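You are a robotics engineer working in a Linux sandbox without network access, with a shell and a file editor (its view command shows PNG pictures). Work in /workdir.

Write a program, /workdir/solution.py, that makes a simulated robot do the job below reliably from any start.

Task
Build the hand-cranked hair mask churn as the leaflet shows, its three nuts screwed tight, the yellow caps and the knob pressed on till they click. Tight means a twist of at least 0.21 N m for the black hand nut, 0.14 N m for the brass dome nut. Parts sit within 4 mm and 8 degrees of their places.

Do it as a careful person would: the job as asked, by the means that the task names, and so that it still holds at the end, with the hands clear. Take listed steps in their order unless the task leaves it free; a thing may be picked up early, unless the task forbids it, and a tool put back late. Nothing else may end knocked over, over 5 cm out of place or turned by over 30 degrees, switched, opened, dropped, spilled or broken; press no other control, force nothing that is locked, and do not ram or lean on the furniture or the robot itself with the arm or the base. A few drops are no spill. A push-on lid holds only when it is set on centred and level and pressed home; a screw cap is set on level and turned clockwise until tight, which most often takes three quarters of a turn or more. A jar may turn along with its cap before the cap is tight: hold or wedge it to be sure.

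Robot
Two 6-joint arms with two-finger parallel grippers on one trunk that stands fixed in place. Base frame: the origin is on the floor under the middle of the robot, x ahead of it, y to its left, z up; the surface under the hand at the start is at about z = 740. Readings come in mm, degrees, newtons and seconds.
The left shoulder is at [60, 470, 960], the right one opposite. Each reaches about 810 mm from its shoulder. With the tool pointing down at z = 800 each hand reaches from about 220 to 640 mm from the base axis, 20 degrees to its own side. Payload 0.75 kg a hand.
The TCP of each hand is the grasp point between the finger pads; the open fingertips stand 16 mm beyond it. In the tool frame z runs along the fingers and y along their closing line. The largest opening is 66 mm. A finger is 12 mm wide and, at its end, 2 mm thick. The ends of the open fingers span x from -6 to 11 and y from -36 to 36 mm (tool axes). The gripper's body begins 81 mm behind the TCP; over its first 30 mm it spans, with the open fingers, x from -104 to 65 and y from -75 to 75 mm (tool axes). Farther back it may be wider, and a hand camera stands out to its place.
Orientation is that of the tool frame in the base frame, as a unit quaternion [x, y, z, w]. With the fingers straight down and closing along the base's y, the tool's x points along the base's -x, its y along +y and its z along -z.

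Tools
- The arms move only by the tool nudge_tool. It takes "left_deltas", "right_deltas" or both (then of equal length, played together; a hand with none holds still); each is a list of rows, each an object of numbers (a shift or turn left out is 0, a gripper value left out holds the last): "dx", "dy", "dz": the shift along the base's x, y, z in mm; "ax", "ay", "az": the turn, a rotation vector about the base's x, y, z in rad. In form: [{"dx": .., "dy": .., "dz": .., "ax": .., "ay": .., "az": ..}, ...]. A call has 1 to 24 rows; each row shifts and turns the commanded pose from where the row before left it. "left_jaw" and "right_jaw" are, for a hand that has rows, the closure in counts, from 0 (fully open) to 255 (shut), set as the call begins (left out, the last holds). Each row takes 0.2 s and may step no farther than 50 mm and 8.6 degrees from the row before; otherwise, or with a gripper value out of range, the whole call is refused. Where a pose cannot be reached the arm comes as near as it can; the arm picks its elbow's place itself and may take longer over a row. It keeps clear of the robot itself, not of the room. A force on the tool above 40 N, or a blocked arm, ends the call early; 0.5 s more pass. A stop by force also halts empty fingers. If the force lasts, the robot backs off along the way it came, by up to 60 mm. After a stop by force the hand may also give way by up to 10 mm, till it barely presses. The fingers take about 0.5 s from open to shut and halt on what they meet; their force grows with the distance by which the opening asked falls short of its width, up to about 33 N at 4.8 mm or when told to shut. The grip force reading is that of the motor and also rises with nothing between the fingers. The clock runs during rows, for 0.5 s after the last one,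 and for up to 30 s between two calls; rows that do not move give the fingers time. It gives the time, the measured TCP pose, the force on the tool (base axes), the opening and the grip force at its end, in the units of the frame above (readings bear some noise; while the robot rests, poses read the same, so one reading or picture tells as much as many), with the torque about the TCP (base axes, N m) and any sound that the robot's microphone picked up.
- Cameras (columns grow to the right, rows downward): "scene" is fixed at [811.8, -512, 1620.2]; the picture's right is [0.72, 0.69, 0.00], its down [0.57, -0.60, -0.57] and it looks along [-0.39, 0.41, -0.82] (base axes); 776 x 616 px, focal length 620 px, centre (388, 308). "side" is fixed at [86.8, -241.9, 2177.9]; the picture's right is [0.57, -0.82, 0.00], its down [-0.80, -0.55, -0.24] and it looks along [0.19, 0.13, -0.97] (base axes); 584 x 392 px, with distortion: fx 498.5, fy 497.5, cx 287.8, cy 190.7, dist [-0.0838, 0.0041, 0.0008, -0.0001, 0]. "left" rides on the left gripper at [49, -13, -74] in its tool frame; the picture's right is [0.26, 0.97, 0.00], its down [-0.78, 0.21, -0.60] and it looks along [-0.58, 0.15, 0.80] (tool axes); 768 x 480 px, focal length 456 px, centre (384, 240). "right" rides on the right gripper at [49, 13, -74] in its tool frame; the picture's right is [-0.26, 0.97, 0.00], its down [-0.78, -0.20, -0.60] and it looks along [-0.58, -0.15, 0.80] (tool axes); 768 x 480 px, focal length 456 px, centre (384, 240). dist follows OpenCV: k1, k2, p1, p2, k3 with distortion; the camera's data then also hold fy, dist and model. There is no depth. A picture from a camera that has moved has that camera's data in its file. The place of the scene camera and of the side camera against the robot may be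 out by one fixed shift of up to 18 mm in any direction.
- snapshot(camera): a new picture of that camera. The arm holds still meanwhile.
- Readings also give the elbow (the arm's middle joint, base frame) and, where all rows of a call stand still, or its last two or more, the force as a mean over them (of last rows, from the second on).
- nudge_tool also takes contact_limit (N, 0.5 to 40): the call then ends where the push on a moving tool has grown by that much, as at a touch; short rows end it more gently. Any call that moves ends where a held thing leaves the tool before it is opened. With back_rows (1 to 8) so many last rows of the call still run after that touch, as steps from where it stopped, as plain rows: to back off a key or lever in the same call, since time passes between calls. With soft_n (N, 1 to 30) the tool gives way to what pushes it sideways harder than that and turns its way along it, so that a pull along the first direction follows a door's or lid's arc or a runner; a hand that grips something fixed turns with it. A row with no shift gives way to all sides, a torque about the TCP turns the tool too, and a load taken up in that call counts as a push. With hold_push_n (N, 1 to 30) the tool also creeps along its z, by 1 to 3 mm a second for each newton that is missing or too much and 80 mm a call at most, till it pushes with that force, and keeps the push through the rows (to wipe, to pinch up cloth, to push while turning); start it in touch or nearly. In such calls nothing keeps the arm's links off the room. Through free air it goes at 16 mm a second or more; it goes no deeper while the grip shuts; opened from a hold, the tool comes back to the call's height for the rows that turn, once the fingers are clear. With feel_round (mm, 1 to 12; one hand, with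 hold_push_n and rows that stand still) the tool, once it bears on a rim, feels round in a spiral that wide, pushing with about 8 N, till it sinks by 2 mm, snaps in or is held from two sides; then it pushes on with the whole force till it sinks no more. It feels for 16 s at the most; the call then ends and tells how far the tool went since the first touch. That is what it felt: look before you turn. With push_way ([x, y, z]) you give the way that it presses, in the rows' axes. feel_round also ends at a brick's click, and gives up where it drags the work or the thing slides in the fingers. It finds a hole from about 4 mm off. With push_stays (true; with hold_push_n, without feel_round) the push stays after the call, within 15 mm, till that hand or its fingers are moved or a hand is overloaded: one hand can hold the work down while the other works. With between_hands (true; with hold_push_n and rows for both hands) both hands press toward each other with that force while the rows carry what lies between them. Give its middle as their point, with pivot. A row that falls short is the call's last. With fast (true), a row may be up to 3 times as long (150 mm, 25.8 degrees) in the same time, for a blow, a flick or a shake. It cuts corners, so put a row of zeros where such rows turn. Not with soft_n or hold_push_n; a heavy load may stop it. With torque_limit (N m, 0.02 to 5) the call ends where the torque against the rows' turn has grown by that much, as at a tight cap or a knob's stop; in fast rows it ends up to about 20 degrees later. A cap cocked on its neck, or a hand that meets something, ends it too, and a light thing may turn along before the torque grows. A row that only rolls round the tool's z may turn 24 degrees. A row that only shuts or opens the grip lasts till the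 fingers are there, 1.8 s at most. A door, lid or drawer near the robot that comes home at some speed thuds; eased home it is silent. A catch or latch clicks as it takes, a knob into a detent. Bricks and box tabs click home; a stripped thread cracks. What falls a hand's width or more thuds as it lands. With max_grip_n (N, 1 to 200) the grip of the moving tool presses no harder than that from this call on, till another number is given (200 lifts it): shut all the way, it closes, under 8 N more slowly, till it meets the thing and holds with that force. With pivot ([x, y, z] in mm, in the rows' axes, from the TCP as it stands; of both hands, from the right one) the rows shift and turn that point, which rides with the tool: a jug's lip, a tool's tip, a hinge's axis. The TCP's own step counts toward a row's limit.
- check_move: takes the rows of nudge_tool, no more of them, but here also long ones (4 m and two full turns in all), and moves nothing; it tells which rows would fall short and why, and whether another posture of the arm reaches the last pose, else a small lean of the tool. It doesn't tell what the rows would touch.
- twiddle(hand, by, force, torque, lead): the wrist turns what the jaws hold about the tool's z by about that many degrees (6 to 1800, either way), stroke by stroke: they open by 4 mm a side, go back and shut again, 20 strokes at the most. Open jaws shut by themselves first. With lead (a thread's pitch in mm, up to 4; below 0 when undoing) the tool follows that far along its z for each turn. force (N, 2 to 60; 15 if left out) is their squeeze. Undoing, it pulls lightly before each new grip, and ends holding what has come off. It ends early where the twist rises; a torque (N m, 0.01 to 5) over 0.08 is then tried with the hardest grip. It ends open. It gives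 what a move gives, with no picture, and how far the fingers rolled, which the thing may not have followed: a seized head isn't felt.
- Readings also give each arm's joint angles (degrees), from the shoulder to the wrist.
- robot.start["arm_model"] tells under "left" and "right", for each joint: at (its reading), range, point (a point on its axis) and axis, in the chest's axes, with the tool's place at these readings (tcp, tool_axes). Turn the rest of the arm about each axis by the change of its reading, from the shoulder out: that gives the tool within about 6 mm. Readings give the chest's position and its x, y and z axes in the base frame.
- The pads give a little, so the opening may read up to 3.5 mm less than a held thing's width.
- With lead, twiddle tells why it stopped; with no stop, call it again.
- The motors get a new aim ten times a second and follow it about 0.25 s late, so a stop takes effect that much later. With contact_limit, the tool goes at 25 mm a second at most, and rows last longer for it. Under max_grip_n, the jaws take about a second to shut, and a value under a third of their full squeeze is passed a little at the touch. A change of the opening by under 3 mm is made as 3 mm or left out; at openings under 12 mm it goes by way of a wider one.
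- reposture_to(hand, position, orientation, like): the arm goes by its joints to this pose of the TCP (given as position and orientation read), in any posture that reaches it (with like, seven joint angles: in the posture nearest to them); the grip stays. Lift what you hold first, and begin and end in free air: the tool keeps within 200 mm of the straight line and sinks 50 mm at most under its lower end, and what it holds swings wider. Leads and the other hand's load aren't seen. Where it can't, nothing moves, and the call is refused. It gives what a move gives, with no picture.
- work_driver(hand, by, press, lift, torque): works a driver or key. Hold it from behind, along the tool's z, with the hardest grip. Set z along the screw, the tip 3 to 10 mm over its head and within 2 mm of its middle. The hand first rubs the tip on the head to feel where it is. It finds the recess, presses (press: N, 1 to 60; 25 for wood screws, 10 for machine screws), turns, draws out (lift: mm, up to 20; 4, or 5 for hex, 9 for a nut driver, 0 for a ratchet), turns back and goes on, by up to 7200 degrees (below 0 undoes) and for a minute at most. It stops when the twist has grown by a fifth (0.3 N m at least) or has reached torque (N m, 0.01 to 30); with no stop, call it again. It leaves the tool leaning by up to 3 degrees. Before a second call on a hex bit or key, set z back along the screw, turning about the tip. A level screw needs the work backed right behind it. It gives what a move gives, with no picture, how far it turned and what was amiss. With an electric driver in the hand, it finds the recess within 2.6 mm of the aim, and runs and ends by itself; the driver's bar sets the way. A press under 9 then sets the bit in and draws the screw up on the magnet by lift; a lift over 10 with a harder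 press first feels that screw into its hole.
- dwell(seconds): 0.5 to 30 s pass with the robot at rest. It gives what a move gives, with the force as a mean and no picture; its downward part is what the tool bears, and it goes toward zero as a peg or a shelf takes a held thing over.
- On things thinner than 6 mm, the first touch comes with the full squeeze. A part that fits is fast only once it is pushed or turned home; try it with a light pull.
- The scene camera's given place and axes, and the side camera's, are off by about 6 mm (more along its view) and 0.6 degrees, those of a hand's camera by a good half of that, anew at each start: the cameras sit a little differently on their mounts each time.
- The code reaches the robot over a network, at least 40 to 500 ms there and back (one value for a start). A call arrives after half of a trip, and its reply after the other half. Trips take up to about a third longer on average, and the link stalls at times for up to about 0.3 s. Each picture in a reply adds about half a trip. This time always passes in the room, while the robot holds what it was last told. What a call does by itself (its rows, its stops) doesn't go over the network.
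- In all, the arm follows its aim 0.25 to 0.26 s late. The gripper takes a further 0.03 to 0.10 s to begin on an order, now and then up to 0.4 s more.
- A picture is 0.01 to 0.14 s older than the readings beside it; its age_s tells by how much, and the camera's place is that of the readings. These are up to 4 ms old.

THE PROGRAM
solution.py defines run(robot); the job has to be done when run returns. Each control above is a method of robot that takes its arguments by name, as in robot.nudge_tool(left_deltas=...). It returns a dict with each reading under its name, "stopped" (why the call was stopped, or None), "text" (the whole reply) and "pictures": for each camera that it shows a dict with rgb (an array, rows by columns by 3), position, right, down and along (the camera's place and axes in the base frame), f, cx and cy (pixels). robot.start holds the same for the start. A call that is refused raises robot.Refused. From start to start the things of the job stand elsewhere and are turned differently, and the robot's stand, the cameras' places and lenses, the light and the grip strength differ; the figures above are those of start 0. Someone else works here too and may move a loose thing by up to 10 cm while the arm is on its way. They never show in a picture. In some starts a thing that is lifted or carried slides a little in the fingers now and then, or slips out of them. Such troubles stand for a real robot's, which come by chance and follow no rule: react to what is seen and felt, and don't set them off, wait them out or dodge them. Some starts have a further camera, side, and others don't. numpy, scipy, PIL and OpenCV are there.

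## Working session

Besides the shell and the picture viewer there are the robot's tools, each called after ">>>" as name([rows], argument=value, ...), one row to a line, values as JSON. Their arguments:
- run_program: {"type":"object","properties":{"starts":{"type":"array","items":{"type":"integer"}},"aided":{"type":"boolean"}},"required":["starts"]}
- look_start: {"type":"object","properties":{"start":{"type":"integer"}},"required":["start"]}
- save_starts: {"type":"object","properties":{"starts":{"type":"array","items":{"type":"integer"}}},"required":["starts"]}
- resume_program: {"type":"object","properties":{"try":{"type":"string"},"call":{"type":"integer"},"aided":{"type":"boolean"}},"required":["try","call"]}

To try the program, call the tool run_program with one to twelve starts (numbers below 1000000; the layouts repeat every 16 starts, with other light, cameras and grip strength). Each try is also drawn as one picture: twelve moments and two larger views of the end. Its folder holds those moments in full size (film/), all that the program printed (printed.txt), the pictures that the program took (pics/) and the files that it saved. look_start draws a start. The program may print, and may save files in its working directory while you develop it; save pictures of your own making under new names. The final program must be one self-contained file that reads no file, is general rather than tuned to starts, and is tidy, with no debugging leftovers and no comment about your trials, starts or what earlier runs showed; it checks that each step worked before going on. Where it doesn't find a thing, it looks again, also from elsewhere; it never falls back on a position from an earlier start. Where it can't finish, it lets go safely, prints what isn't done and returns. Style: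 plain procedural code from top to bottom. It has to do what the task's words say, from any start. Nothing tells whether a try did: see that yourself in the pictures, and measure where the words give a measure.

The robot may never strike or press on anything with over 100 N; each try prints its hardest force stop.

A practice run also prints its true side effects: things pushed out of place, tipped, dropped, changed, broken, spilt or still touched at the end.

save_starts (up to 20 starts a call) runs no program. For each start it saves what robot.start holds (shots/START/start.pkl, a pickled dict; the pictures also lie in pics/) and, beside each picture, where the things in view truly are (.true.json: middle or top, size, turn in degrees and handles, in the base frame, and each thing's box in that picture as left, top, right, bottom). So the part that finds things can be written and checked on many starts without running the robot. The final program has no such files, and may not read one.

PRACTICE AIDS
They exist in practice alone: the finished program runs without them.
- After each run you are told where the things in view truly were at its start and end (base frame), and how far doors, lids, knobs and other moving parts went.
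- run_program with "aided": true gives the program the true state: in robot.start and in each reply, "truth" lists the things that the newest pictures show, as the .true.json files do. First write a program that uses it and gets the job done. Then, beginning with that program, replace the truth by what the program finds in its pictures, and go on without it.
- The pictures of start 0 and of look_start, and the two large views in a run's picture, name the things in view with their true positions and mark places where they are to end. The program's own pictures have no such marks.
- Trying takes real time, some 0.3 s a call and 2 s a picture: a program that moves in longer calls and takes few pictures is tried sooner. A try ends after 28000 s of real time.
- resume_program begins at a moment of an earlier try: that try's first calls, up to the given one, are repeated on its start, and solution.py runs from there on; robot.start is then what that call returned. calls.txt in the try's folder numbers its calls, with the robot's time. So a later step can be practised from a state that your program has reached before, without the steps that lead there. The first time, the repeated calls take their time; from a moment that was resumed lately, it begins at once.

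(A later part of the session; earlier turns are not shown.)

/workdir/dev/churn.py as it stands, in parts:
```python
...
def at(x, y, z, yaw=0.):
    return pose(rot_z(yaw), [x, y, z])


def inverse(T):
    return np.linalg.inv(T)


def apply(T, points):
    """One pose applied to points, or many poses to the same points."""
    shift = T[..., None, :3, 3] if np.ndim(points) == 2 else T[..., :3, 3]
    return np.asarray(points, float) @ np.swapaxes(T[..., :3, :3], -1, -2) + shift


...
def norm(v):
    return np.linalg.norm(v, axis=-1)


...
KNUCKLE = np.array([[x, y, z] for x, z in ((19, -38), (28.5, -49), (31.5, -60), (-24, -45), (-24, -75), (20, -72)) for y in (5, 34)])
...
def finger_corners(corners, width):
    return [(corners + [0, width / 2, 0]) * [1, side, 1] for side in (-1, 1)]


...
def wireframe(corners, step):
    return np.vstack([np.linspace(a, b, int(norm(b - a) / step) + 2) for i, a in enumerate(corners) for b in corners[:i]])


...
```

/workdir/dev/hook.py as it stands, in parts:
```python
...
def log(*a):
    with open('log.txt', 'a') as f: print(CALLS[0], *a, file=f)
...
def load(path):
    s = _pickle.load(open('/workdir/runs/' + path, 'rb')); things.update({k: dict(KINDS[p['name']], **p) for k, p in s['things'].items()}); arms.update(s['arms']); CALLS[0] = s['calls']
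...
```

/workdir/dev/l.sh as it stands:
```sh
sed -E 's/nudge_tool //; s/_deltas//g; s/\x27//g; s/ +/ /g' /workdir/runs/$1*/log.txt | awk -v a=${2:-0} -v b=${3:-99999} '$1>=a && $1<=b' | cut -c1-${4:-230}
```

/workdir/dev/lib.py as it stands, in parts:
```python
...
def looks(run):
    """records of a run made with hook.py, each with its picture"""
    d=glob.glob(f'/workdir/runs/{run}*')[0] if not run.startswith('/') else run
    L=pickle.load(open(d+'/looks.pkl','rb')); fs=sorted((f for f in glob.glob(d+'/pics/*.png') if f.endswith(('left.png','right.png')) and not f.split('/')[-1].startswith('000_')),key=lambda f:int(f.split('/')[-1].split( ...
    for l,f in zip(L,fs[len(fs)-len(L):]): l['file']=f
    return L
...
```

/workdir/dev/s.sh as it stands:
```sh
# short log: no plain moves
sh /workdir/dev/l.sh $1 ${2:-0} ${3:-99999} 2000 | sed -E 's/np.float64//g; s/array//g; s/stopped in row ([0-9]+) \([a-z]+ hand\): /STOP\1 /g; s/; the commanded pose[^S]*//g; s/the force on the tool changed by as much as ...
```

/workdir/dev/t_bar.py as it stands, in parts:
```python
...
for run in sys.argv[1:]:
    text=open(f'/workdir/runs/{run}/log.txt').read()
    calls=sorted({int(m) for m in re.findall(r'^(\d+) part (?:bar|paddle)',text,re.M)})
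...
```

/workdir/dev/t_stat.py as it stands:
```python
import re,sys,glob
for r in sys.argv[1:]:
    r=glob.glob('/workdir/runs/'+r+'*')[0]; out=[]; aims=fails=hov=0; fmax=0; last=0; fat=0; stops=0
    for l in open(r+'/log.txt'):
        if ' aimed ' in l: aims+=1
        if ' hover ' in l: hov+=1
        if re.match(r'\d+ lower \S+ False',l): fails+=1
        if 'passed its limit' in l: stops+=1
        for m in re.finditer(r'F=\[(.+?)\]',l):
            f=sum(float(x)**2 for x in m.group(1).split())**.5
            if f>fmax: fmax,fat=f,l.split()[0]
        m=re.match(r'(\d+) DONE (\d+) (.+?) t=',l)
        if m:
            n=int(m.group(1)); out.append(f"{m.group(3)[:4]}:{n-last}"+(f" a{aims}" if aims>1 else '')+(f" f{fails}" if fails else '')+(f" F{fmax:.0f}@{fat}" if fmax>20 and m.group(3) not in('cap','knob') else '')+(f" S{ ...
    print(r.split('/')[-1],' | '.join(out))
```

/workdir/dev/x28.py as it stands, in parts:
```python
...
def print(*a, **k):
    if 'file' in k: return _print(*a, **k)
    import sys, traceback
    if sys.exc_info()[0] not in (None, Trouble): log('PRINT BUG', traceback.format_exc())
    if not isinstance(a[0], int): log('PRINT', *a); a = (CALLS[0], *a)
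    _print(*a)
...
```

View /tmp/a.png

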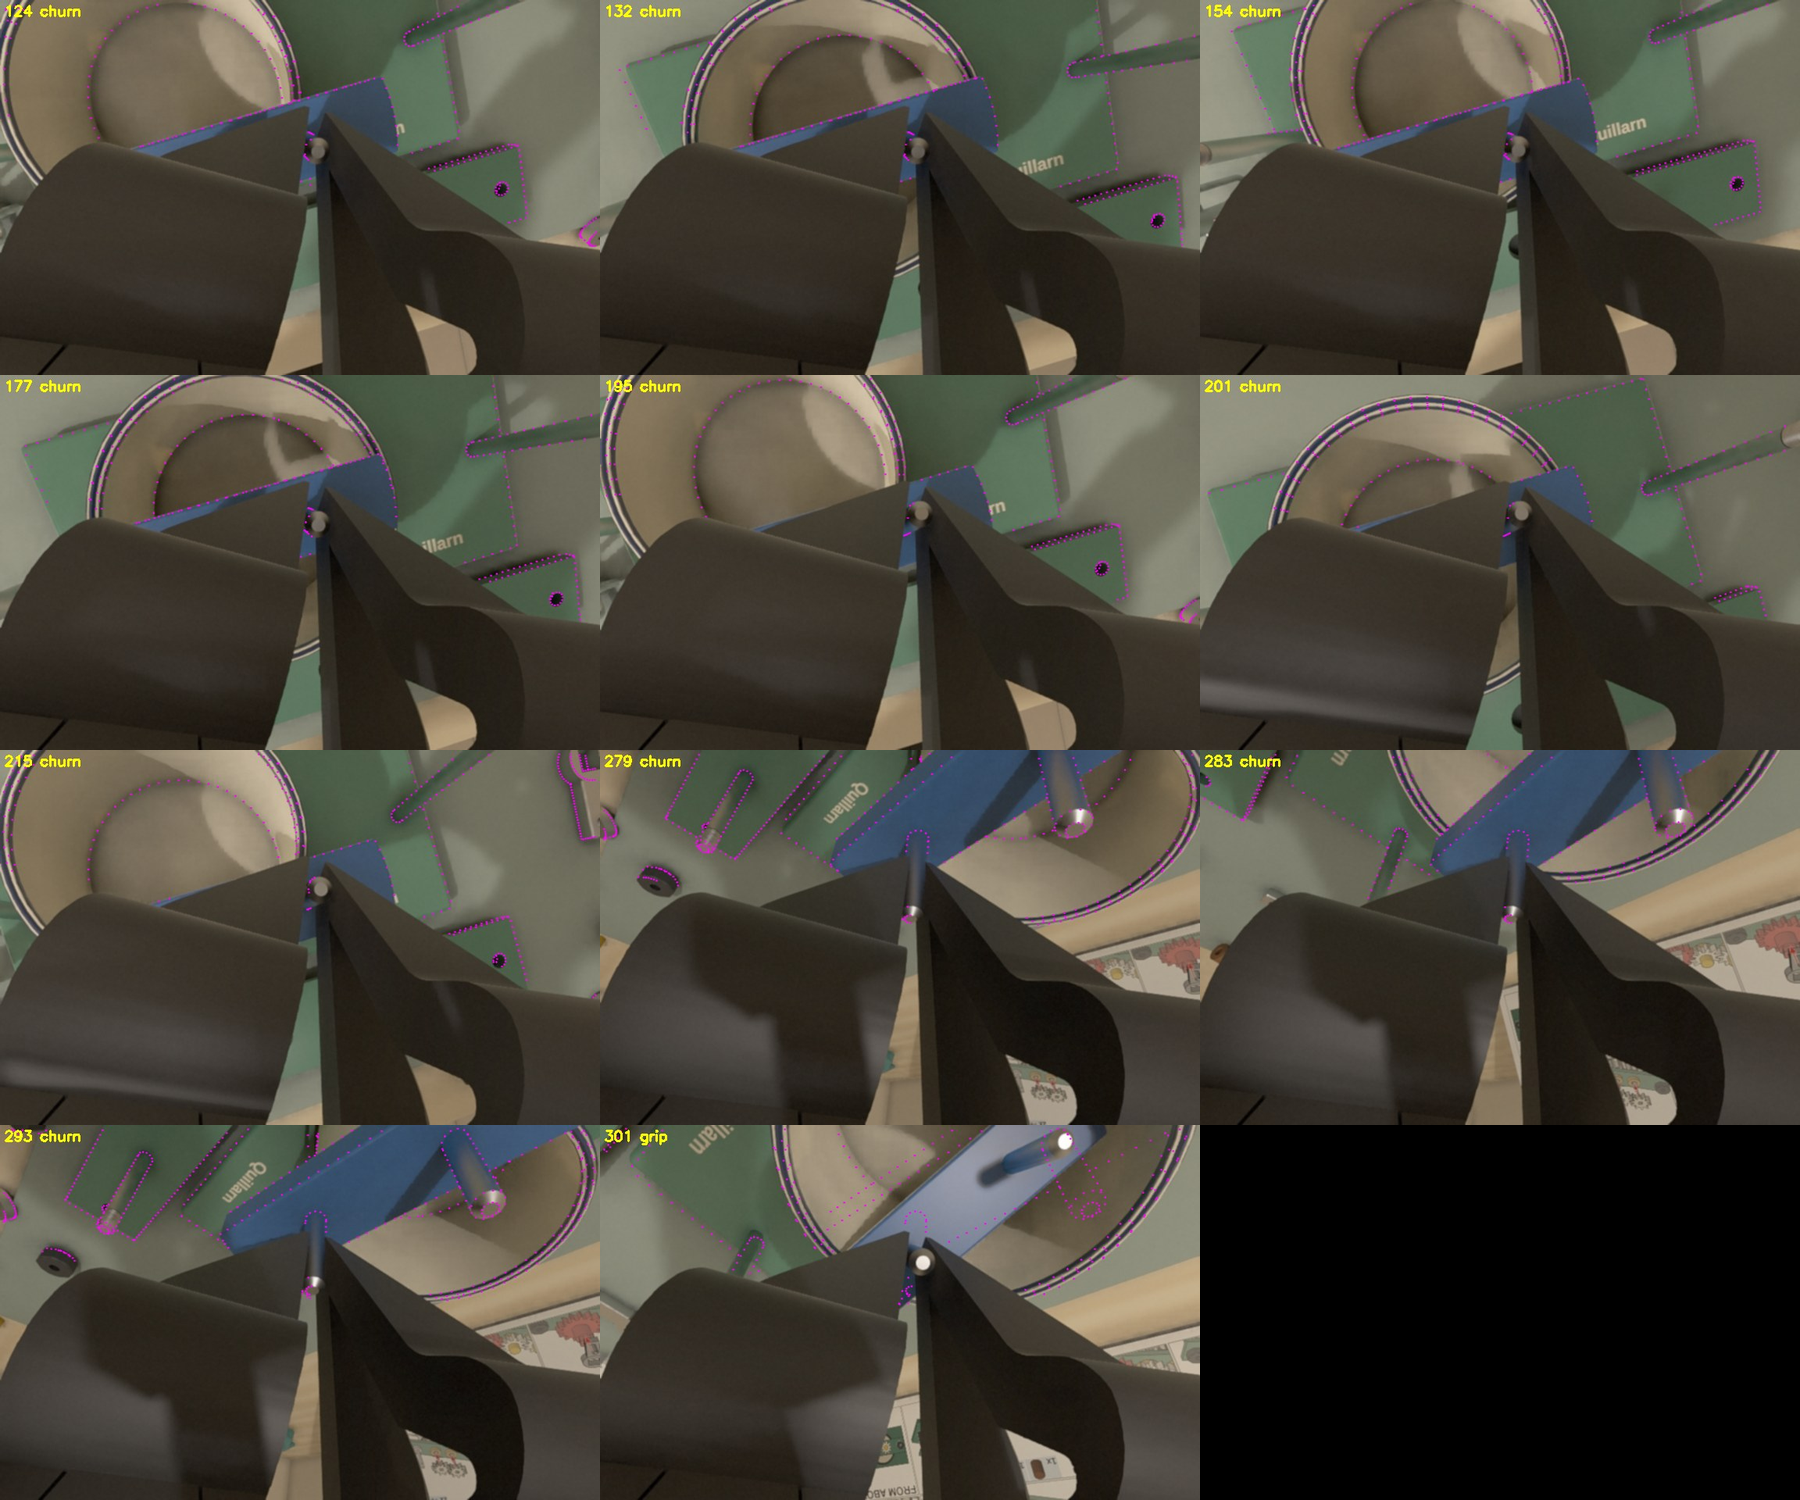

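```bash
cd /workdir; cat dev/hook.py dev/hook1.py | head -120; cat dev/lib.py | head -80
```

```text
import pickle as _pickle, time as _time
from PIL import Image as _Image
np.set_printoptions(linewidth=220, suppress=True, precision=1)
LOG = []
TAG = ['']
CALLS = [0]
LAST = {}
TRUTH, TRUTH_AT = [], [0]
def log(*a):
    with open('log.txt', 'a') as f: print(CALLS[0], *a, file=f)
def say(*a):
    log(*a); print(CALLS[0], *a)
class Counted:
    def __init__(self, r): self.r, self.start, self.Refused = r, r.start, r.Refused
    def __getattr__(self, name):
        def call(**kw):
            rep = getattr(self.r, name)(**kw); CALLS[0] += 1
            if rep.get('truth'): TRUTH[:] = rep['truth'] if isinstance(rep['truth'], list) else rep['truth']['things']; TRUTH_AT[0] = CALLS[0]
            if name != 'snapshot':
                LAST.update(rep)
                hs = [h for h in SIDE if h + '_deltas' in kw or kw.get('hand') == h] or list(SIDE)
                opts = {k: (len(v) if k.endswith('deltas') else v) for k, v in kw.items()}
                extra = [l for l in rep['text'].split('\n') if not l.startswith(('left_', 'right_', 'chest', 'clock', 'left joints', 'right joints', 'stops so far', 'stopped in'))]
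                log(' ', name, opts, f"t={rep['clock']:.0f}", *[f"{h[0]} p={np.array(rep[h + '_position'])} F={np.array(rep[h + '_contact_force'])} w={rep[h + '_width']} g={rep[h + '_grasp_force']}" for h in hs], rep['stopped'] or '', ' '.join(extra)[:600])
            return rep
        return call
_make_view = make_view
def make_view(hand, picture):
    v = _make_view(hand, picture); a = arms[hand]; v['n'] = len(LOG); v['call'] = CALLS[0]
    LOG.append(dict(hand=hand, read=a['q'].copy(), width=a['width'], tag=TAG[0], errors=a['errors'].copy(), mount=a['mount'].copy(), slack=a['slack'].copy(), call=CALLS[0], state=state()))
    _pickle.dump(LOG, open('looks.pkl', 'wb'))
    return v
def state():
    return dict(things={k: {a: (b.copy() if a == 'T' else b) for a, b in p.items() if a == 'name' or a not in KINDS[p['name']]} for k, p in things.items()}, arms={h: dict(a) for h, a in arms.items()}, calls=CALLS[0])
def save(tag):
    _pickle.dump(state(), open(f"state_{tag.replace(' ', '_')}.pkl", 'wb')); say('saved', tag, f"t={LAST.get('clock', 0):.0f}")
def load(path):
    s = _pickle.load(open('/workdir/runs/' + path, 'rb')); things.update({k: dict(KINDS[p['name']], **p) for k, p in s['things'].items()}); arms.update(s['arms']); CALLS[0] = s['calls']
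def begin(r):
    global link
    link = Counted(r)
def show(v, tag, keys=None):
    im = ((np.clip(v['image'], 0, 255) / 255.) ** .7 * 255).astype(np.uint8); ps = [p for p in things.values()]
    for k, p in things.items():
        if k != 'mat' and (keys is None or k in keys):
            for u in outline(v, p, ps)['uv'][::2]: cv2.circle(im, tuple(np.round(u * 8).astype(int)), 5, (255, 0, 255), -1, cv2.LINE_AA, 3)
    cv2.putText(im, f"{v['call']} {tag}", (5, 20), 0, .6, (255, 255, 0), 2)
    _Image.fromarray(im).save(f"v{v['call']:04d}.jpg", quality=88)
def rel(A, B):
    """A against B: shift and turn in degrees"""
    return f"{A[:3, 3] - B[:3, 3]} {turn_vector(A[:3, :3] @ B[:3, :3].T) / DEG}"
TRUE_NAME = {'base': 'churn base', 'pot': 'enamel pot', 'bar': 'pivot bar', 'paddle': 'wire paddle', 'sleeve': 'black sleeve', 'bush': 'brass bush', 'gear': 'small gear', 'bridge': 'green bridge', 'collar': 'steel collar', 'big gear': 'big gear', 'crank': 'crank arm', 'cap': 'yellow shaft cap', 'nut': 'hand nut', 'dome nut': 'dome', 'knob': 'knob'}
TRUE_BASE = []
def truly(key):
    """true middle of a part in the true base's frame, beside my estimate in my base's frame"""
    b = [t for t in TRUTH if t['name'] == 'churn base']
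    if b: TRUE_BASE[:] = b
    p = things[key]; mine = inverse(things['base']['T']) @ p['T']; m = apply(mine, p['middle'])
    text = f"mine {m} yaw {heading(mine) / DEG:.1f} tilt {lean(mine) / DEG:.1f}"
    if not TRUE_BASE: return text
    b = TRUE_BASE[0]; B = inverse(at(b['centre'][0], b['centre'][1], 748, (b['yaw'] + 180) * DEG))
    ts = [t for t in TRUTH if TRUE_NAME.get(p['name'], p['name'].split()[-1]) in t['name']]
    if not ts: return text
    t = min(ts, key=lambda t: norm(apply(B, t['centre']) - m))
    return text + f" true {apply(B, t['centre'])} yaw {wrap(t['yaw'] - b['yaw'], 360):.1f} tilt {t.get('tilt')} z {np.array(t.get('foot_top_z', [0, 0])) - 748}"
MOVES = []
_follow = follow
def follow(paths, **k):
    before = {h: dict(hand=h, q0=arms[h]['q'].copy(), slack0=arms[h]['slack'].copy(), path=np.array(paths[h]), held=arms[h]['held'], touching=k.get('touching', False), pace=k.get('pace', 30), rest=k.get('rest', 0), lead=rows_along(h, paths[h], k.get('pace', 30.))[1], tag=TAG[0]) for h in paths}
    try:
        return _follow(paths, **k)
    finally:
        for h, b in before.items():
            MOVES.append(dict(b, q1=arms[h]['q'].copy(), F=LAST.get(h + '_contact_force'), M=LAST.get(h + '_moment'), call=CALLS[0], stopped=LAST.get('stopped'), rub=np.array(arms[h].get('rubbing', 1)).copy()))
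            with open('moves.pkl', 'ab') as f: _pickle.dump(MOVES[-1], f)
def wrap_fn(name, after, before=lambda *a, **k: None):
    f = globals()[name]
    def g(*a, **k):
        s = before(*a, **k); r = f(*a, **k); after(s, r, *a, **k); return r
    globals()[name] = g
def tilt_of(G): return round(np.degrees(np.arctan2(-G[2, 0], -G[2, 2])))
def _a(_, r, *a, **k): LAST['fit'] = (round(r[1], 2), r[2])
wrap_fn('fit', _a)
def _a(T, ok, views, key, spread, *_, **__): log('part', key, ok, round(things[key].get('share', 0), 2), rel(things[key]['T'], T), 'at', (inverse(things['base']['T']) @ things[key]['T'])[:3, 3], 'tool', (inverse(things[key]['T']) @ views[-1]['tool'])[:3, 3]); show(views[-1], 'part ' + key)
wrap_fn('check_part', _a, lambda views, key, spread, *_, **__: things[key]['T'])
def _a(G, s, view): log('grip', s, LAST.get('fit'), rel(arms[view['hand']]['grip'], G)); show(view, 'grip')
wrap_fn('check_grip', _a, lambda view: arms[view['hand']]['grip'])
def _a(T, s, view, again=False): log('churn', s, LAST.get('fit'), rel(things['base']['T'], T), 'z', round(things['base']['T'][2, 3] - MAT, 1)); show(view, 'churn')
wrap_fn('check_churn', _a, lambda view, again=False: things['base']['T'])
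def _a(_, r, *a): log('plan', r[2], things['base']['T'][:2, 3], round(r[0], 1), [(l[1], round(l[0], 1), 'tilt', tilt_of(l[2]), l[3][:3, 3]) for l in r[1] if len(l) > 1])
wrap_fn('plan_step', _a)
def off(hand, goal): return (inverse(goal) @ held_pose(hand))[:3, 3]
def _a(_, r, hand, goal, level): log('lower', round(level, 1), r, off(hand, goal), arms[hand]['force'])
wrap_fn('lower', _a)
def _a(_, r, hand, goal, level): log('hover', round(level, 1), off(hand, goal))
wrap_fn('hover', _a)
import sys,pickle,json,glob; sys.path.insert(0,'/workdir/dev')
import churn as C
from churn import *
from PIL import Image
np.set_printoptions(linewidth=200,suppress=True,precision=2)
def reset():
    for h in SIDE: arms[h]=dict(mount=MOUNT[h],slack=np.zeros(6),held=None,width=66); set_errors(h,np.zeros(12))
reset()
def looks(run):
    """records of a run made with hook.py, each with its picture"""
    d=glob.glob(f'/workdir/runs/{run}*')[0] if not run.startswith('/') else run
    L=pickle.load(open(d+'/looks.pkl','rb')); fs=sorted((f for f in glob.glob(d+'/pics/*.png') if f.endswith(('left.png','right.png')) and not f.split('/')[-1].startswith('000_')),key=lambda f:int(f.split('/')[-1].split('_')[0]))
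    for l,f in zip(L,fs[len(fs)-len(L):]): l['file']=f
    return L
def old(run):
    out=[]
    for s in pickle.load(open(f'/workdir/runs/{run}/shots.pkl','rb')):
        h=s['cam']; p=s['pic']; u,_,vt=np.linalg.svd(np.transpose([p['right'],p['down'],p['along']]))
        out.append(dict(hand=h,read=solve_chain(h,pose(u@vt,p['position'])@inverse(MOUNT[h])),width=s['r'][h+'_width'],tag=s['tag'],rgb=p['rgb']))
    return out
def view_of(l,logged=False):
    h=l['hand']; a=arms[h]
    if logged: set_errors(h,l['errors']); a['mount']=l['mount']
    a['width']=l['width']; a['q']=l['read']; a['T']=tool_at(h,a['q'])
    rgb=l['rgb'] if 'rgb' in l else np.array(Image.open(l['file']).convert('RGB'))
    v=make_view(h,dict(rgb=rgb,f=455.9,cx=384,cy=240)); v['rgb']=rgb; v['tag']=l['tag']; return v
def draw(v,items,gain=.7,scale=1,crop=None,dot=True):
    im=((v['rgb']/255.)**gain*255).astype(np.uint8); im=cv2.resize(im,None,fx=scale,fy=scale,interpolation=cv2.INTER_CUBIC); pts=[]
    for part in items:
        uv=outline(v,part,items)['uv']; pts.append(uv)
        for u in uv: cv2.circle(im,tuple(np.round(((u+.5)*scale-.5)*8).astype(int)),4,(255,0,255),-1,cv2.LINE_AA,3)
    if crop:
        uv=pts[0] if len(pts[0]) else np.array([[384,240.]]); c=((uv.min(0)+uv.max(0))/2*scale).astype(int); im=np.pad(im,((crop,crop),(crop,crop),(0,0)))[c[1]+crop//2:c[1]+crop//2+crop,c[0]+crop//2:c[0]+crop//2+crop]
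    return np.ascontiguousarray(im)
def grid(ims,cols,out='/tmp/a.png'):
    ims=list(ims); ims+=[ims[0]*0]*(-len(ims)%cols); Image.fromarray(np.vstack([np.hstack(ims[i:i+cols]) for i in range(0,len(ims),cols)])).save(out)
def truth(start): return json.load(open(f'/workdir/shots/{start%16}/pics/000_scene.true.json'))['things']
def dims_step(build,par,obs,free,reach=1.5,prior=.7,eps=.1,par0=None,spread=(3,3,3,.05,.05,.05)):
    """one Gauss-Newton step on dimensions; obs: list of [view, T, others]; each view's pose is free"""
    keys=list(free); sh=kind('x','',build(par)); alt=[kind('x','',build({**par,k:par[k]+eps})) for k in keys]; H=np.eye(len(keys))/prior**2; g=np.zeros(len(keys)); qs=[]
    if par0: g-=np.array([par[k]-par0[k] for k in keys])/prior**2
    for o in obs:
        v,T=o[0],o[1]; others=o[2] if len(o)>2 else ()
        m,q,n,_=fit([v],[dict(sh,T=T)],T[:3,3],spread,others,reaches=(reach,reach)); o[1]=T=m@T; qs.append(q)
        L=outline(v,dict(sh,T=T),others)
        if len(L['uv'])<20: continue
        d,s=seek(v,L,reach); A=sensitivity(v,L,T[:3,3]); B=[]
        for a in alt:
            M=outline(v,dict(a,T=T),others); D=norm(L['points'][:,None]-M['points'][None])+5*(L['solid'][:,None]!=M['solid'][None])+2*(1-L['n']@M['n'].T); j=D.argmin(1); ok=D[np.arange(len(j)),j]<1.2
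            b=((M['uv'][j]-L['uv'])*unit(L['n']+M['n'][j])).sum(1)/eps; B.append(np.where(ok,b,0))
        B=np.array(B).T; w=s*(1+L['contour'])/(1+(d/(.5*reach))**2)**2/(2*reach**2)
        Haa=A.T@(A*w[:,None])+np.diag(np.array(spread,float)**-2); Hab=A.T@(B*w[:,None]); K=np.linalg.solve(Haa,Hab)
        H+=B.T@(B*w[:,None])-Hab.T@K; g+=B.T@(w*d)-K.T@(A.T@(w*d))
    x=np.linalg.solve(H,g); sd=np.sqrt(np.diag(np.linalg.inv(H)))
    for k,a in zip(keys,x): par[k]=round(float(par[k]+np.clip(a,-.6,.6)),3)
    return np.array(qs),dict(zip(keys,sd.round(2)))

import os
NAME={'churn base':'base','enamel pot':'pot','pivot bar':'bar','wire paddle':'paddle','black sleeve':'sleeve','brass bush':'bush','small gear':'gear','green bridge':'bridge','steel collar':'collar','big gear':'big gear','crank arm':'crank','yellow shaft cap':'cap'}
def surveys(): return sorted(glob.glob('/workdir/runs/012_*')+glob.glob('/workdir/runs/013_*'),key=lambda r:int(r.split('start')[1])%16)
def start_of(r): return int(r.split('start')[1])
def true_parts(start,flat=True):
    out=[]
    for t in truth(start):
        k=KINDS[NAME[t['name']]]
        if t['tilt']>0.5 and flat: continue
        R=rot_z((t['yaw']+180*(k['name'] in('base','bridge')))*DEG); c=np.array(t['centre']); p=c-R@k['middle']; p[2]=t['foot_top_z'][0]; out.append(dict(k,T=pose(R,p),tilt=t['tilt'],centre=c))
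    s=[t for t in truth(start) if t['name']=='black sleeve'][0]['centre']
    return [dict(KINDS['mat'],T=at(s[0]+48,s[1]-350,748,np.pi/2),tilt=0)]+out
def load_survey(r,tags=('survey',)):
    reset(); L=[l for l in looks(r) if l['tag'] in tags]; V=[view_of(l) for l in L]
    for h in SIDE: measure_mount(h,[v for v in V if v['hand']==h and v['tag']=='survey'])
    return [view_of(l) for l in L]
def load_found(r,skip=()):
    V=load_survey(r); things.clear()
    for h,c in pickle.load(open(r+'/cal.pkl','rb')).items(): arms[h].update(c); set_errors(h,c['errors'])
    for v in V: aim_view(v)
    for k,(n,T) in pickle.load(open(r+'/found.pkl','rb')).items():
        if n not in skip: things[k]=dict(KINDS[n],T=T)
    return V
```

```bash
cd /workdir; python3 dev/t_stat.py 044_start63; sh dev/s.sh 044_start63 100 300 170 | grep -v -E "churn|^[0-9]+ \{"
```

```text
044_start63 pot:101 F25@62 | bar:171 a7 f8 | padd:38 | padd:39 | slee:53 | slee:49 | brid:48 F25@493 | nut:108 | nut:89 | coll:37 | bush:33 | bush:47 | gear:34 | gear:32 f1 | cap:29 | cap:30 | big :33 | cran:30 | dome:112 F23@1021 | knob:40 f1
101 part pot True 0.83 [-0. 0.1 0. ] [ 0.1 -0. 0. ] at [25.1 0. 18. ] tool [-38.5 -1.6 112.9]
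101 verify pot 0.83 mine [25. -0. 53.] yaw -164.9 tilt 0.0
101 DONE 0 pot t=257 22:37
101 plan bar [456.7 -26.9] 6.1 [(left, (6.1), tilt, -20, ([456.7, -1.9, 769.1]))]
101 plan bar [456.7 49.1] 2.6 [(left, (2.6), tilt, 5, ([456.8, 74.1, 769. ]))]
105 part bar True 0.76 [0.1 0.8 0. ] [0.1 0.2 0.1] at [451.2 156. -1.4] tool [-9.5 9.9 94. ]
116 grip True ((0.92), 180) [-0.3 -0.1 0.6] [0.1 0. 0.1]
122 hover 74 [-0.7 0.4 72.9]
123 grip True ((0.89), 181) [-0.1 -0.2 0.4] [0.3 0.2 0.1]
123 aimed bar left [-0.6 0.3 72.9] mine [ 25.4 -0.3 114.6] yaw -179.8 tilt 0.5 | host | cam [ 36.8 -10.6 123. ]
127 lower 60 True [ 0.7 2.9 62. ] [0.9 0. 6. ]
129 lower 60 True [ 2.9 4.7 60.9] [ 2.4 -2.5 6. ]
130 lower 0.5 False [ 4.9 7.8 59.1] [ 0.8 -1. 7.1]
135 grip True ((0.94), 74) [-2.5 -0.1 -1.8] [-2.1 -3.1 3.8]
141 hover 74 [ 0.1 0.3 75. ]
142 grip True ((0.9), 75) [-0. -0.2 0. ] [ 0.2 -0. 0.2]
142 aimed bar left [-0.1 0.5 75.2] mine [ 25. -0.5 116.9] yaw 179.9 tilt 0.3 | host | cam [ 35.8 -5. 123.2]
145 lower 60 True [-1.1 -0.5 56. ] [-5. 7.7 -0.4]
145 lower 60 True [-1.1 -0.5 56. ] [-5. 7.7 -0.4]
152 lower 0.5 False [-0.4 1.1 6.4] [ 1.7 -2.7 5.7]
155 grip True ((0.91), 75) [-0. 0.1 0.1] [-0. 0.1 -0. ]
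158 hover 74 [-0.2 0.3 74.2]
159 grip True ((0.87), 75) [-0.1 -0.1 -0. ] [ 0. -0. 0.2]
159 aimed bar left [ 0.4 -0.2 74.6] mine [ 23.4 0.1 116.3] yaw 179.8 tilt 0.4 | host | cam [ 36.4 -5.6 123.1]
162 lower 60 False [ 1.9 1.7 62.6] [ 0.1 -0.9 4.9]
163 rub [-0.7 -0.1 61.2] [ 4.3 -6.8 5.2]
163 lower 60 True [-0.7 -0.1 61.2] [ 4.3 -6.8 5.2]
164 lower 0.5 False [ 1. 3. 60.4] [ 0.2 -1. 8.2]
168 grip True ((0.8), 75) [-1.3 -0.2 -0.6] [-0. -2.3 0.6]
170 hover 74 [ 0.4 -0.4 72.8]
171 grip True ((0.83), 74) [ 0.2 -0. -0.4] [ 0.1 -0.2 -0.2]
171 aimed bar left [ 0.5 -0.4 73.5] mine [ 25.7 0.3 115.2] yaw -179.8 tilt 0.2 | host | cam [ 35.3 -0.9 123.4]
174 lower 60 False [ 0.2 1.2 62.8] [ 1.3 -0.9 5.3]
175 rub [-1.2 -0. 61.5] [ 0.7 -0.7 2.4]
176 lower 60 True [-1.8 -0.6 57. ] [-4.8 8.9 -0.3]
184 lower 0.5 False [0.3 1.3 6.4] [-4. 7.8 5.7]
188 grip True ((0.87), 71) [-0.2 0.1 0. ] [ 0.2 -0.5 -0.4]
194 hover 74 [ 0.3 0.4 76.2]
195 grip True ((0.86), 75) [ 0. -0.1 -0.1] [-0. 0. 0.1]
195 aimed bar left [ 0.1 0.2 75.9] mine [ 25.1 -1.3 117.6] yaw 179.9 tilt 0.4 | host | cam [ 36. 0.2 123.2]
199 lower 60 True [ 1.4 3.2 61.6] [-2.7 3.7 5.1]
200 lower 60 True [ 1.5 3.7 60.9] [-6.3 10.6 2.9]
201 lower 0.5 False [ 3. 6.6 60.3] [-2.5 3.7 7.2]
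205 grip True ((0.85), 71) [-1.2 -0. -0.2] [-0.2 -1.7 0.7]
211 hover 74 [-0.1 -0.5 75.3]
212 grip True ((0.83), 73) [ 0.4 0.1 -0.3] [ 0.3 -0.2 -0.8]
212 aimed bar left [ 0.5 -0.3 75.9] mine [ 24.7 1.4 117.6] yaw -179.1 tilt 0.5 | host | cam [ 35. 2.6 123.4]
214 lower 60 True [-0.1 -1.2 59.6] [ 1.4 -0.6 0.8]
214 lower 60 True [-0.1 -1.2 59.6] [ 1.4 -0.6 0.8]
221 lower 0.5 False [0. 2.1 9.7] [ 0.4 -1.2 9.8]
222 PRINT Trouble: the bar does not go into its place.
227 grip True ((0.85), 72) [ 0. 0.2 -0.2] [-0.3 -0. -0.1]
231 hover 9 [0.1 0.3 9.2]
232 lower -1 True [ 0.1 0.5 -0.6] [ 0.1 -1.7 2.6]
236 plan bar [456.4 -28.9] 3.0 [(left, (3.0), tilt, 20, ([456.5, -3.8, 769. ]))]
239 part bar True 0.77 [-0.2 -0.1 -0.8] [-0.6 0.3 0.1] at [229. 91.9 -0.1] tool [54.7 43.8 83.3]
249 grip True ((0.75), 227) [ 0.5 -0.1 -0.4] [0.3 0.1 0.1]
253 hover 74 [-0.1 0.1 74.6]
254 grip True ((0.77), 227) [-0.1 0. 0.2] [ 0.1 -0.2 0.1]
254 aimed bar left [-0.4 0.2 74.6] mine [ 24.7 0.3 116.3] yaw -0.0 tilt 0.4 | host | cam [31.7 45.5 91.8]
257 lower 60 True [-0.7 -2.9 61.2] [ 8.3 -7.9 -0.5]
257 lower 60 True [-0.7 -2.9 61.2] [ 8.3 -7.9 -0.5]
263 lower 0.5 True [-0.1 -2.8 1.9] [0.1 0.2 2.5]
267 shifted [ 0. -0.2 0.6]
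272 part bar True 0.85 [-0.6 0.3 0.2] [-0.2 -0. 0.4] at [25.3 0.6 21.9] tool [ 19.4 10. 101.2]
272 part bar True 0.85 [-0.6 0.3 0. ] [-0.1 0. 0. ] at [25.3 0.6 21.7] tool [ 19.6 10.1 101.4]
272 verify bar 0.85 mine [25.3 0.6 41.7] yaw 0.3 tilt 0.1
272 DONE 1 bar t=654 22:48
272 plan paddle 2 [456.8 -28.4] 1.4 [(left, (1.4), tilt, 25, ([456.8, -23.4, 781.1]))]
277 part paddle 2 True 0.7 [-2. -0. 0.2] [0.1 0.3 0.4] at [ 468.2 -141.5 -7.4] tool [-59.1 44.3 106.9]
287 grip True ((0.66), 346) [-0. 0.2 -0.7] [-0.4 -0.1 0.1]
287 part bar True 0.74 [0.3 0.3 0. ] [-0. -0.1 -0.1] at [25.6 0.3 21.7] tool [-39.3 71.6 117.9]
291 hover 36 [-0.7 0.3 36.5]
292 grip True ((0.64), 348) [ 0.2 -0.2 0. ] [0.3 0.2 0.1]
293 hover 36 [-0.1 0. 34.6]
294 grip True ((0.65), 348) [ 0. -0. 0.1] [0.1 0.1 0.1]
294 aimed paddle 2 left [ 0.1 0.3 34.7] mine [ 6.1 0.3 120.3] yaw -89.7 tilt 0.1 | host mine [25.7 0.3 41.7] yaw 0.3 tilt 0.1 | cam [ 41.8 61.7 126.7]
297 lower 22 True [ 0.7 0.5 22.2] [ 0.8 -1.7 1.6]
297 lower 22 True [ 0.7 0.5 22.2] [ 0.8 -1.7 1.6]
```

```bash
cd /workdir/dev; sed -n 80,200p lib.py; cat > t_tmp.py <<'E'
from lib import *
import re
for r in sorted(glob.glob('/workdir/runs/0[34]*_start*')):
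    try: txt=open(r+'/log.txt').read().split('\n'); L=pickle.load(open(r+'/looks.pkl','rb'))
    except Exception as e: continue
    out=[]; cur=None
    for l in txt:
        m=re.match(r'(\d+) aimed bar (\w+)',l)
        if m:
            n=int(m.group(1)); s=[x for x in L if x['call']<=n][-1]['state']; a=s['arms'][m.group(2)]
            G=inverse(a['grip']); tip=apply(G,[3,0,15.5])
            # closing direction against the bar's axis, tilt
            y=G[:3,1]; yaw=np.degrees(np.arctan2(y[1],y[0]))*np.sign(tip[0]); tilt=np.degrees(np.arctan2(-G[2,0],-G[2,2]))
            P=apply(at(0,0,3.7)@G,np.vstack(finger_corners(wireframe(KNUCKLE,1.5),5))); rr=norm(P[:,:2]); room=(P[:,2]-70)[(rr>50)&(rr<55)]
            cur=[f"\n   {n} {m.group(2)[0]} yaw {yaw:.0f} tilt {tilt:.0f} tipz {tip[2]:.1f} room {room.min() if len(room) else 99:.1f}:"]; out.append(cur)
        m=re.match(r'(\d+) lower (\S+) (\w+) (\[.*?\])',l)
        if m and cur is not None and (m.group(3)=='False' or m.group(2)=='0.5'): cur.append(f"{m.group(2)}{m.group(3)[0]}{re.sub(' +',' ',m.group(4))}")
        if 'DONE 1 bar' in l: break
        if 'PRINT' in l: cur=None
    if out: print(r.split('/')[-1],''.join(' '.join(c) for c in out))
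E
python3 t_tmp.py
```

```text
    return V
def restore(l):
    """the program's state just before a logged look was used; gives the view"""
    s=l['state']; things.clear(); things.update({k:dict(KINDS[p['name']],**p) for k,p in s['things'].items()})
    for h in SIDE: arms[h]=dict(s['arms'][h])
    rgb=np.array(Image.open(l['file']).convert('RGB')); v=make_view(l['hand'],dict(rgb=rgb,f=455.9,cx=384,cy=240)); v['rgb']=rgb; v['call']=l['call']
    a=arms[l['hand']]
    if a['held']: things[a['held']]['T']=a['T']@a['grip']
    return v
def view_at(run,call): return restore([l for l in looks(run) if l['call']==call][0])
031_start2 
   123 l yaw 120 tilt 20 tipz 23.6 room 5.6: 0.5F[ 3.7 5.8 63. ] 0.5F[11.6 12.8 41.2] 0.5F[14. 15.2 38.6] 0.5F[17.6 17.1 36.2]
   143 l yaw 120 tilt 20 tipz 23.6 room 5.1: 0.5F[ 2.9 2.3 59.9] 0.5F[-2. 1.1 27.4] 0.5F[-4.4 -2.6 20.6] 0.5T[ -6. -10.4 1. ]
   187 l yaw 120 tilt 20 tipz 25.1 room 7.4: 0.5F[ 2.4 0.2 69.8] 0.5F[ 3.8 -0.6 60.5] 0.5F[ 1.3 2.8 36.3] 0.5F[-1.2 -1. 29.3]
   209 l yaw 120 tilt 22 tipz 27.9 room 8.5: 0.5F[ 2.6 3.1 57.2] 0.5F[ 0.7 9.1 37.8] 0.5F[ 2.5 10.7 34.9] 0.5F[ 4.9 11.8 33.1]
   237 l yaw 119 tilt 21 tipz 27.1 room 7.6: 0.5F[-0.7 1.4 53.3] 0.5F[-8.2 -0.5 28.2] 0.5F[-10. -8.8 16.6] 0.5T[-10.1 -13.8 1.9] 0.5T[ 1.5 2. -0.2]
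031_start5 
   123 l yaw 46 tilt 20 tipz 22.0 room 0.6: 0.5T[-0.3 0.4 1.9] 0.5T[-0.1 0.3 2.3] 0.5T[-0.5 -0.7 1.3] 0.5T[ 0.7 0.2 -0.2] 0.5T[-0.1 0.6 2.5] 0.5T[-0.5 0.7 0.2] 0.5T[ 0. -1.3 0.6] 0.5T[ 0.5 -0. -0.4] 0.5T[0.5 1.3 0.9] 0.5T[1.2 0.4 0.4] 0.5T[-1.4 -0.7 0.3] 4F[ 0.2 0.4 10.9] 4F[-1.9 0.1 11.1] 4F[0.6 1.9 8.3] 4F[ 0.9 -0.8 9.8] 0.5T[-0.1 -0. 1.4] 6F[-0.9 -0.2 10.6] 6F[-0.3 -0.1 9.6]
033_start12 
   119 l yaw 45 tilt 21 tipz 24.8 room 3.0: 0.5T[-0.6 -1.1 0.9]
033_start5 
   111 l yaw 45 tilt 20 tipz 23.8 room 2.3: 0.5T[ 0. -0.6 0.8]
034_start0 
   162 l yaw 61 tilt 20 tipz 23.5 room 5.4: 60F[-1.8 -0.5 65. ]
   173 l yaw 61 tilt 20 tipz 23.4 room 6.1: 0.5T[-1.2 -1.2 0.7]
035_start3 
   154 l yaw 45 tilt 20 tipz 22.7 room 1.3: 0.5T[1.3 0.9 1.4]
035_start4 
   112 l yaw 61 tilt 20 tipz 22.4 room 3.8: 0.5T[-0.2 1.4 0.6]
036_start17 
   119 l yaw 60 tilt 20 tipz 23.3 room 5.0: 0.5T[ 1. -1.9 1.5]
036_start19 
   141 l yaw 45 tilt 19 tipz 23.4 room 2.4: 0.5T[-0.6 -2.3 0.6]
037_start23 
   155 l yaw 46 tilt 20 tipz 25.2 room 3.9: 0.5T[0.2 0.2 1.4]
037_start29 
   117 l yaw 45 tilt 20 tipz 26.4 room 5.1: 0.5T[-0.8 -1.1 0.6]
038_start18 
   125 l yaw 119 tilt 21 tipz 22.6 room 3.1: 0.5T[0.6 2.2 1. ]
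040_start54 
   122 l yaw 45 tilt 20 tipz 24.2 room 2.8: 0.5T[-1.2 -0.2 0.4]
040_start56 
   132 l yaw 60 tilt 20 tipz 23.7 room 6.1: 0.5T[-0.3 -0.6 -0.3]
041_start57 
   124 l yaw 45 tilt 20 tipz 23.3 room 1.9: 0.5T[-0.6 -0.7 -0.2]
041_start58 
   123 l yaw 45 tilt 20 tipz 21.9 room 0.6: 0.5T[-0.1 -2. 1.6]
043_start59 
   159 l yaw 120 tilt 11 tipz 22.3 room 15.0: 0.5T[ 0.8 -0.8 0.7]
043_start62 
   124 l yaw 43 tilt 30 tipz 22.4 room -5.7: 0.5T[-2.2 -1.8 2.9]
044_start48 
   132 l yaw -150 tilt -25 tipz 22.4 room -0.7: 60F[-2.4 -1.3 64.3] 0.5F[-1.7 -4. 5.5]
   159 l yaw -151 tilt -26 tipz 23.1 room -0.6: 0.5F[-0.9 -3.7 5.9]
   177 l yaw -151 tilt -26 tipz 23.2 room -0.5: 0.5F[-1.1 -4.8 5.4]
   201 l yaw -150 tilt -38 tipz 23.9 room -11.2: 60F[-3.5 -2.2 64.5] 0.5F[ 0.4 -3.2 18.9]
   218 l yaw -150 tilt -38 tipz 22.7 room -12.3: 0.5F[-1.1 -1.4 21.7]
   283 l yaw 61 tilt 20 tipz 23.6 room 5.7: 60F[-1.9 -4.7 63.1] 60F[-0.8 -1.5 63.1]
044_start63 
   123 l yaw -15 tilt -20 tipz 24.2 room 5.5: 0.5F[ 4.9 7.8 59.1]
   142 l yaw -19 tilt -23 tipz 24.4 room 3.4: 0.5F[-0.4 1.1 6.4]
   159 l yaw -20 tilt -23 tipz 24.5 room 3.5: 60F[ 1.9 1.7 62.6] 0.5F[ 1. 3. 60.4]
   171 l yaw -20 tilt -25 tipz 24.9 room 1.8: 60F[ 0.2 1.2 62.8] 0.5F[0.3 1.3 6.4]
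   195 l yaw -20 tilt -26 tipz 24.8 room 1.0: 0.5F[ 3. 6.6 60.3]
   212 l yaw -21 tilt -27 tipz 25.3 room 0.1: 0.5F[0. 2.1 9.7]
   254 l yaw 60 tilt 20 tipz 23.2 room 5.3: 0.5T[-0.1 -2.8 1.9]
```

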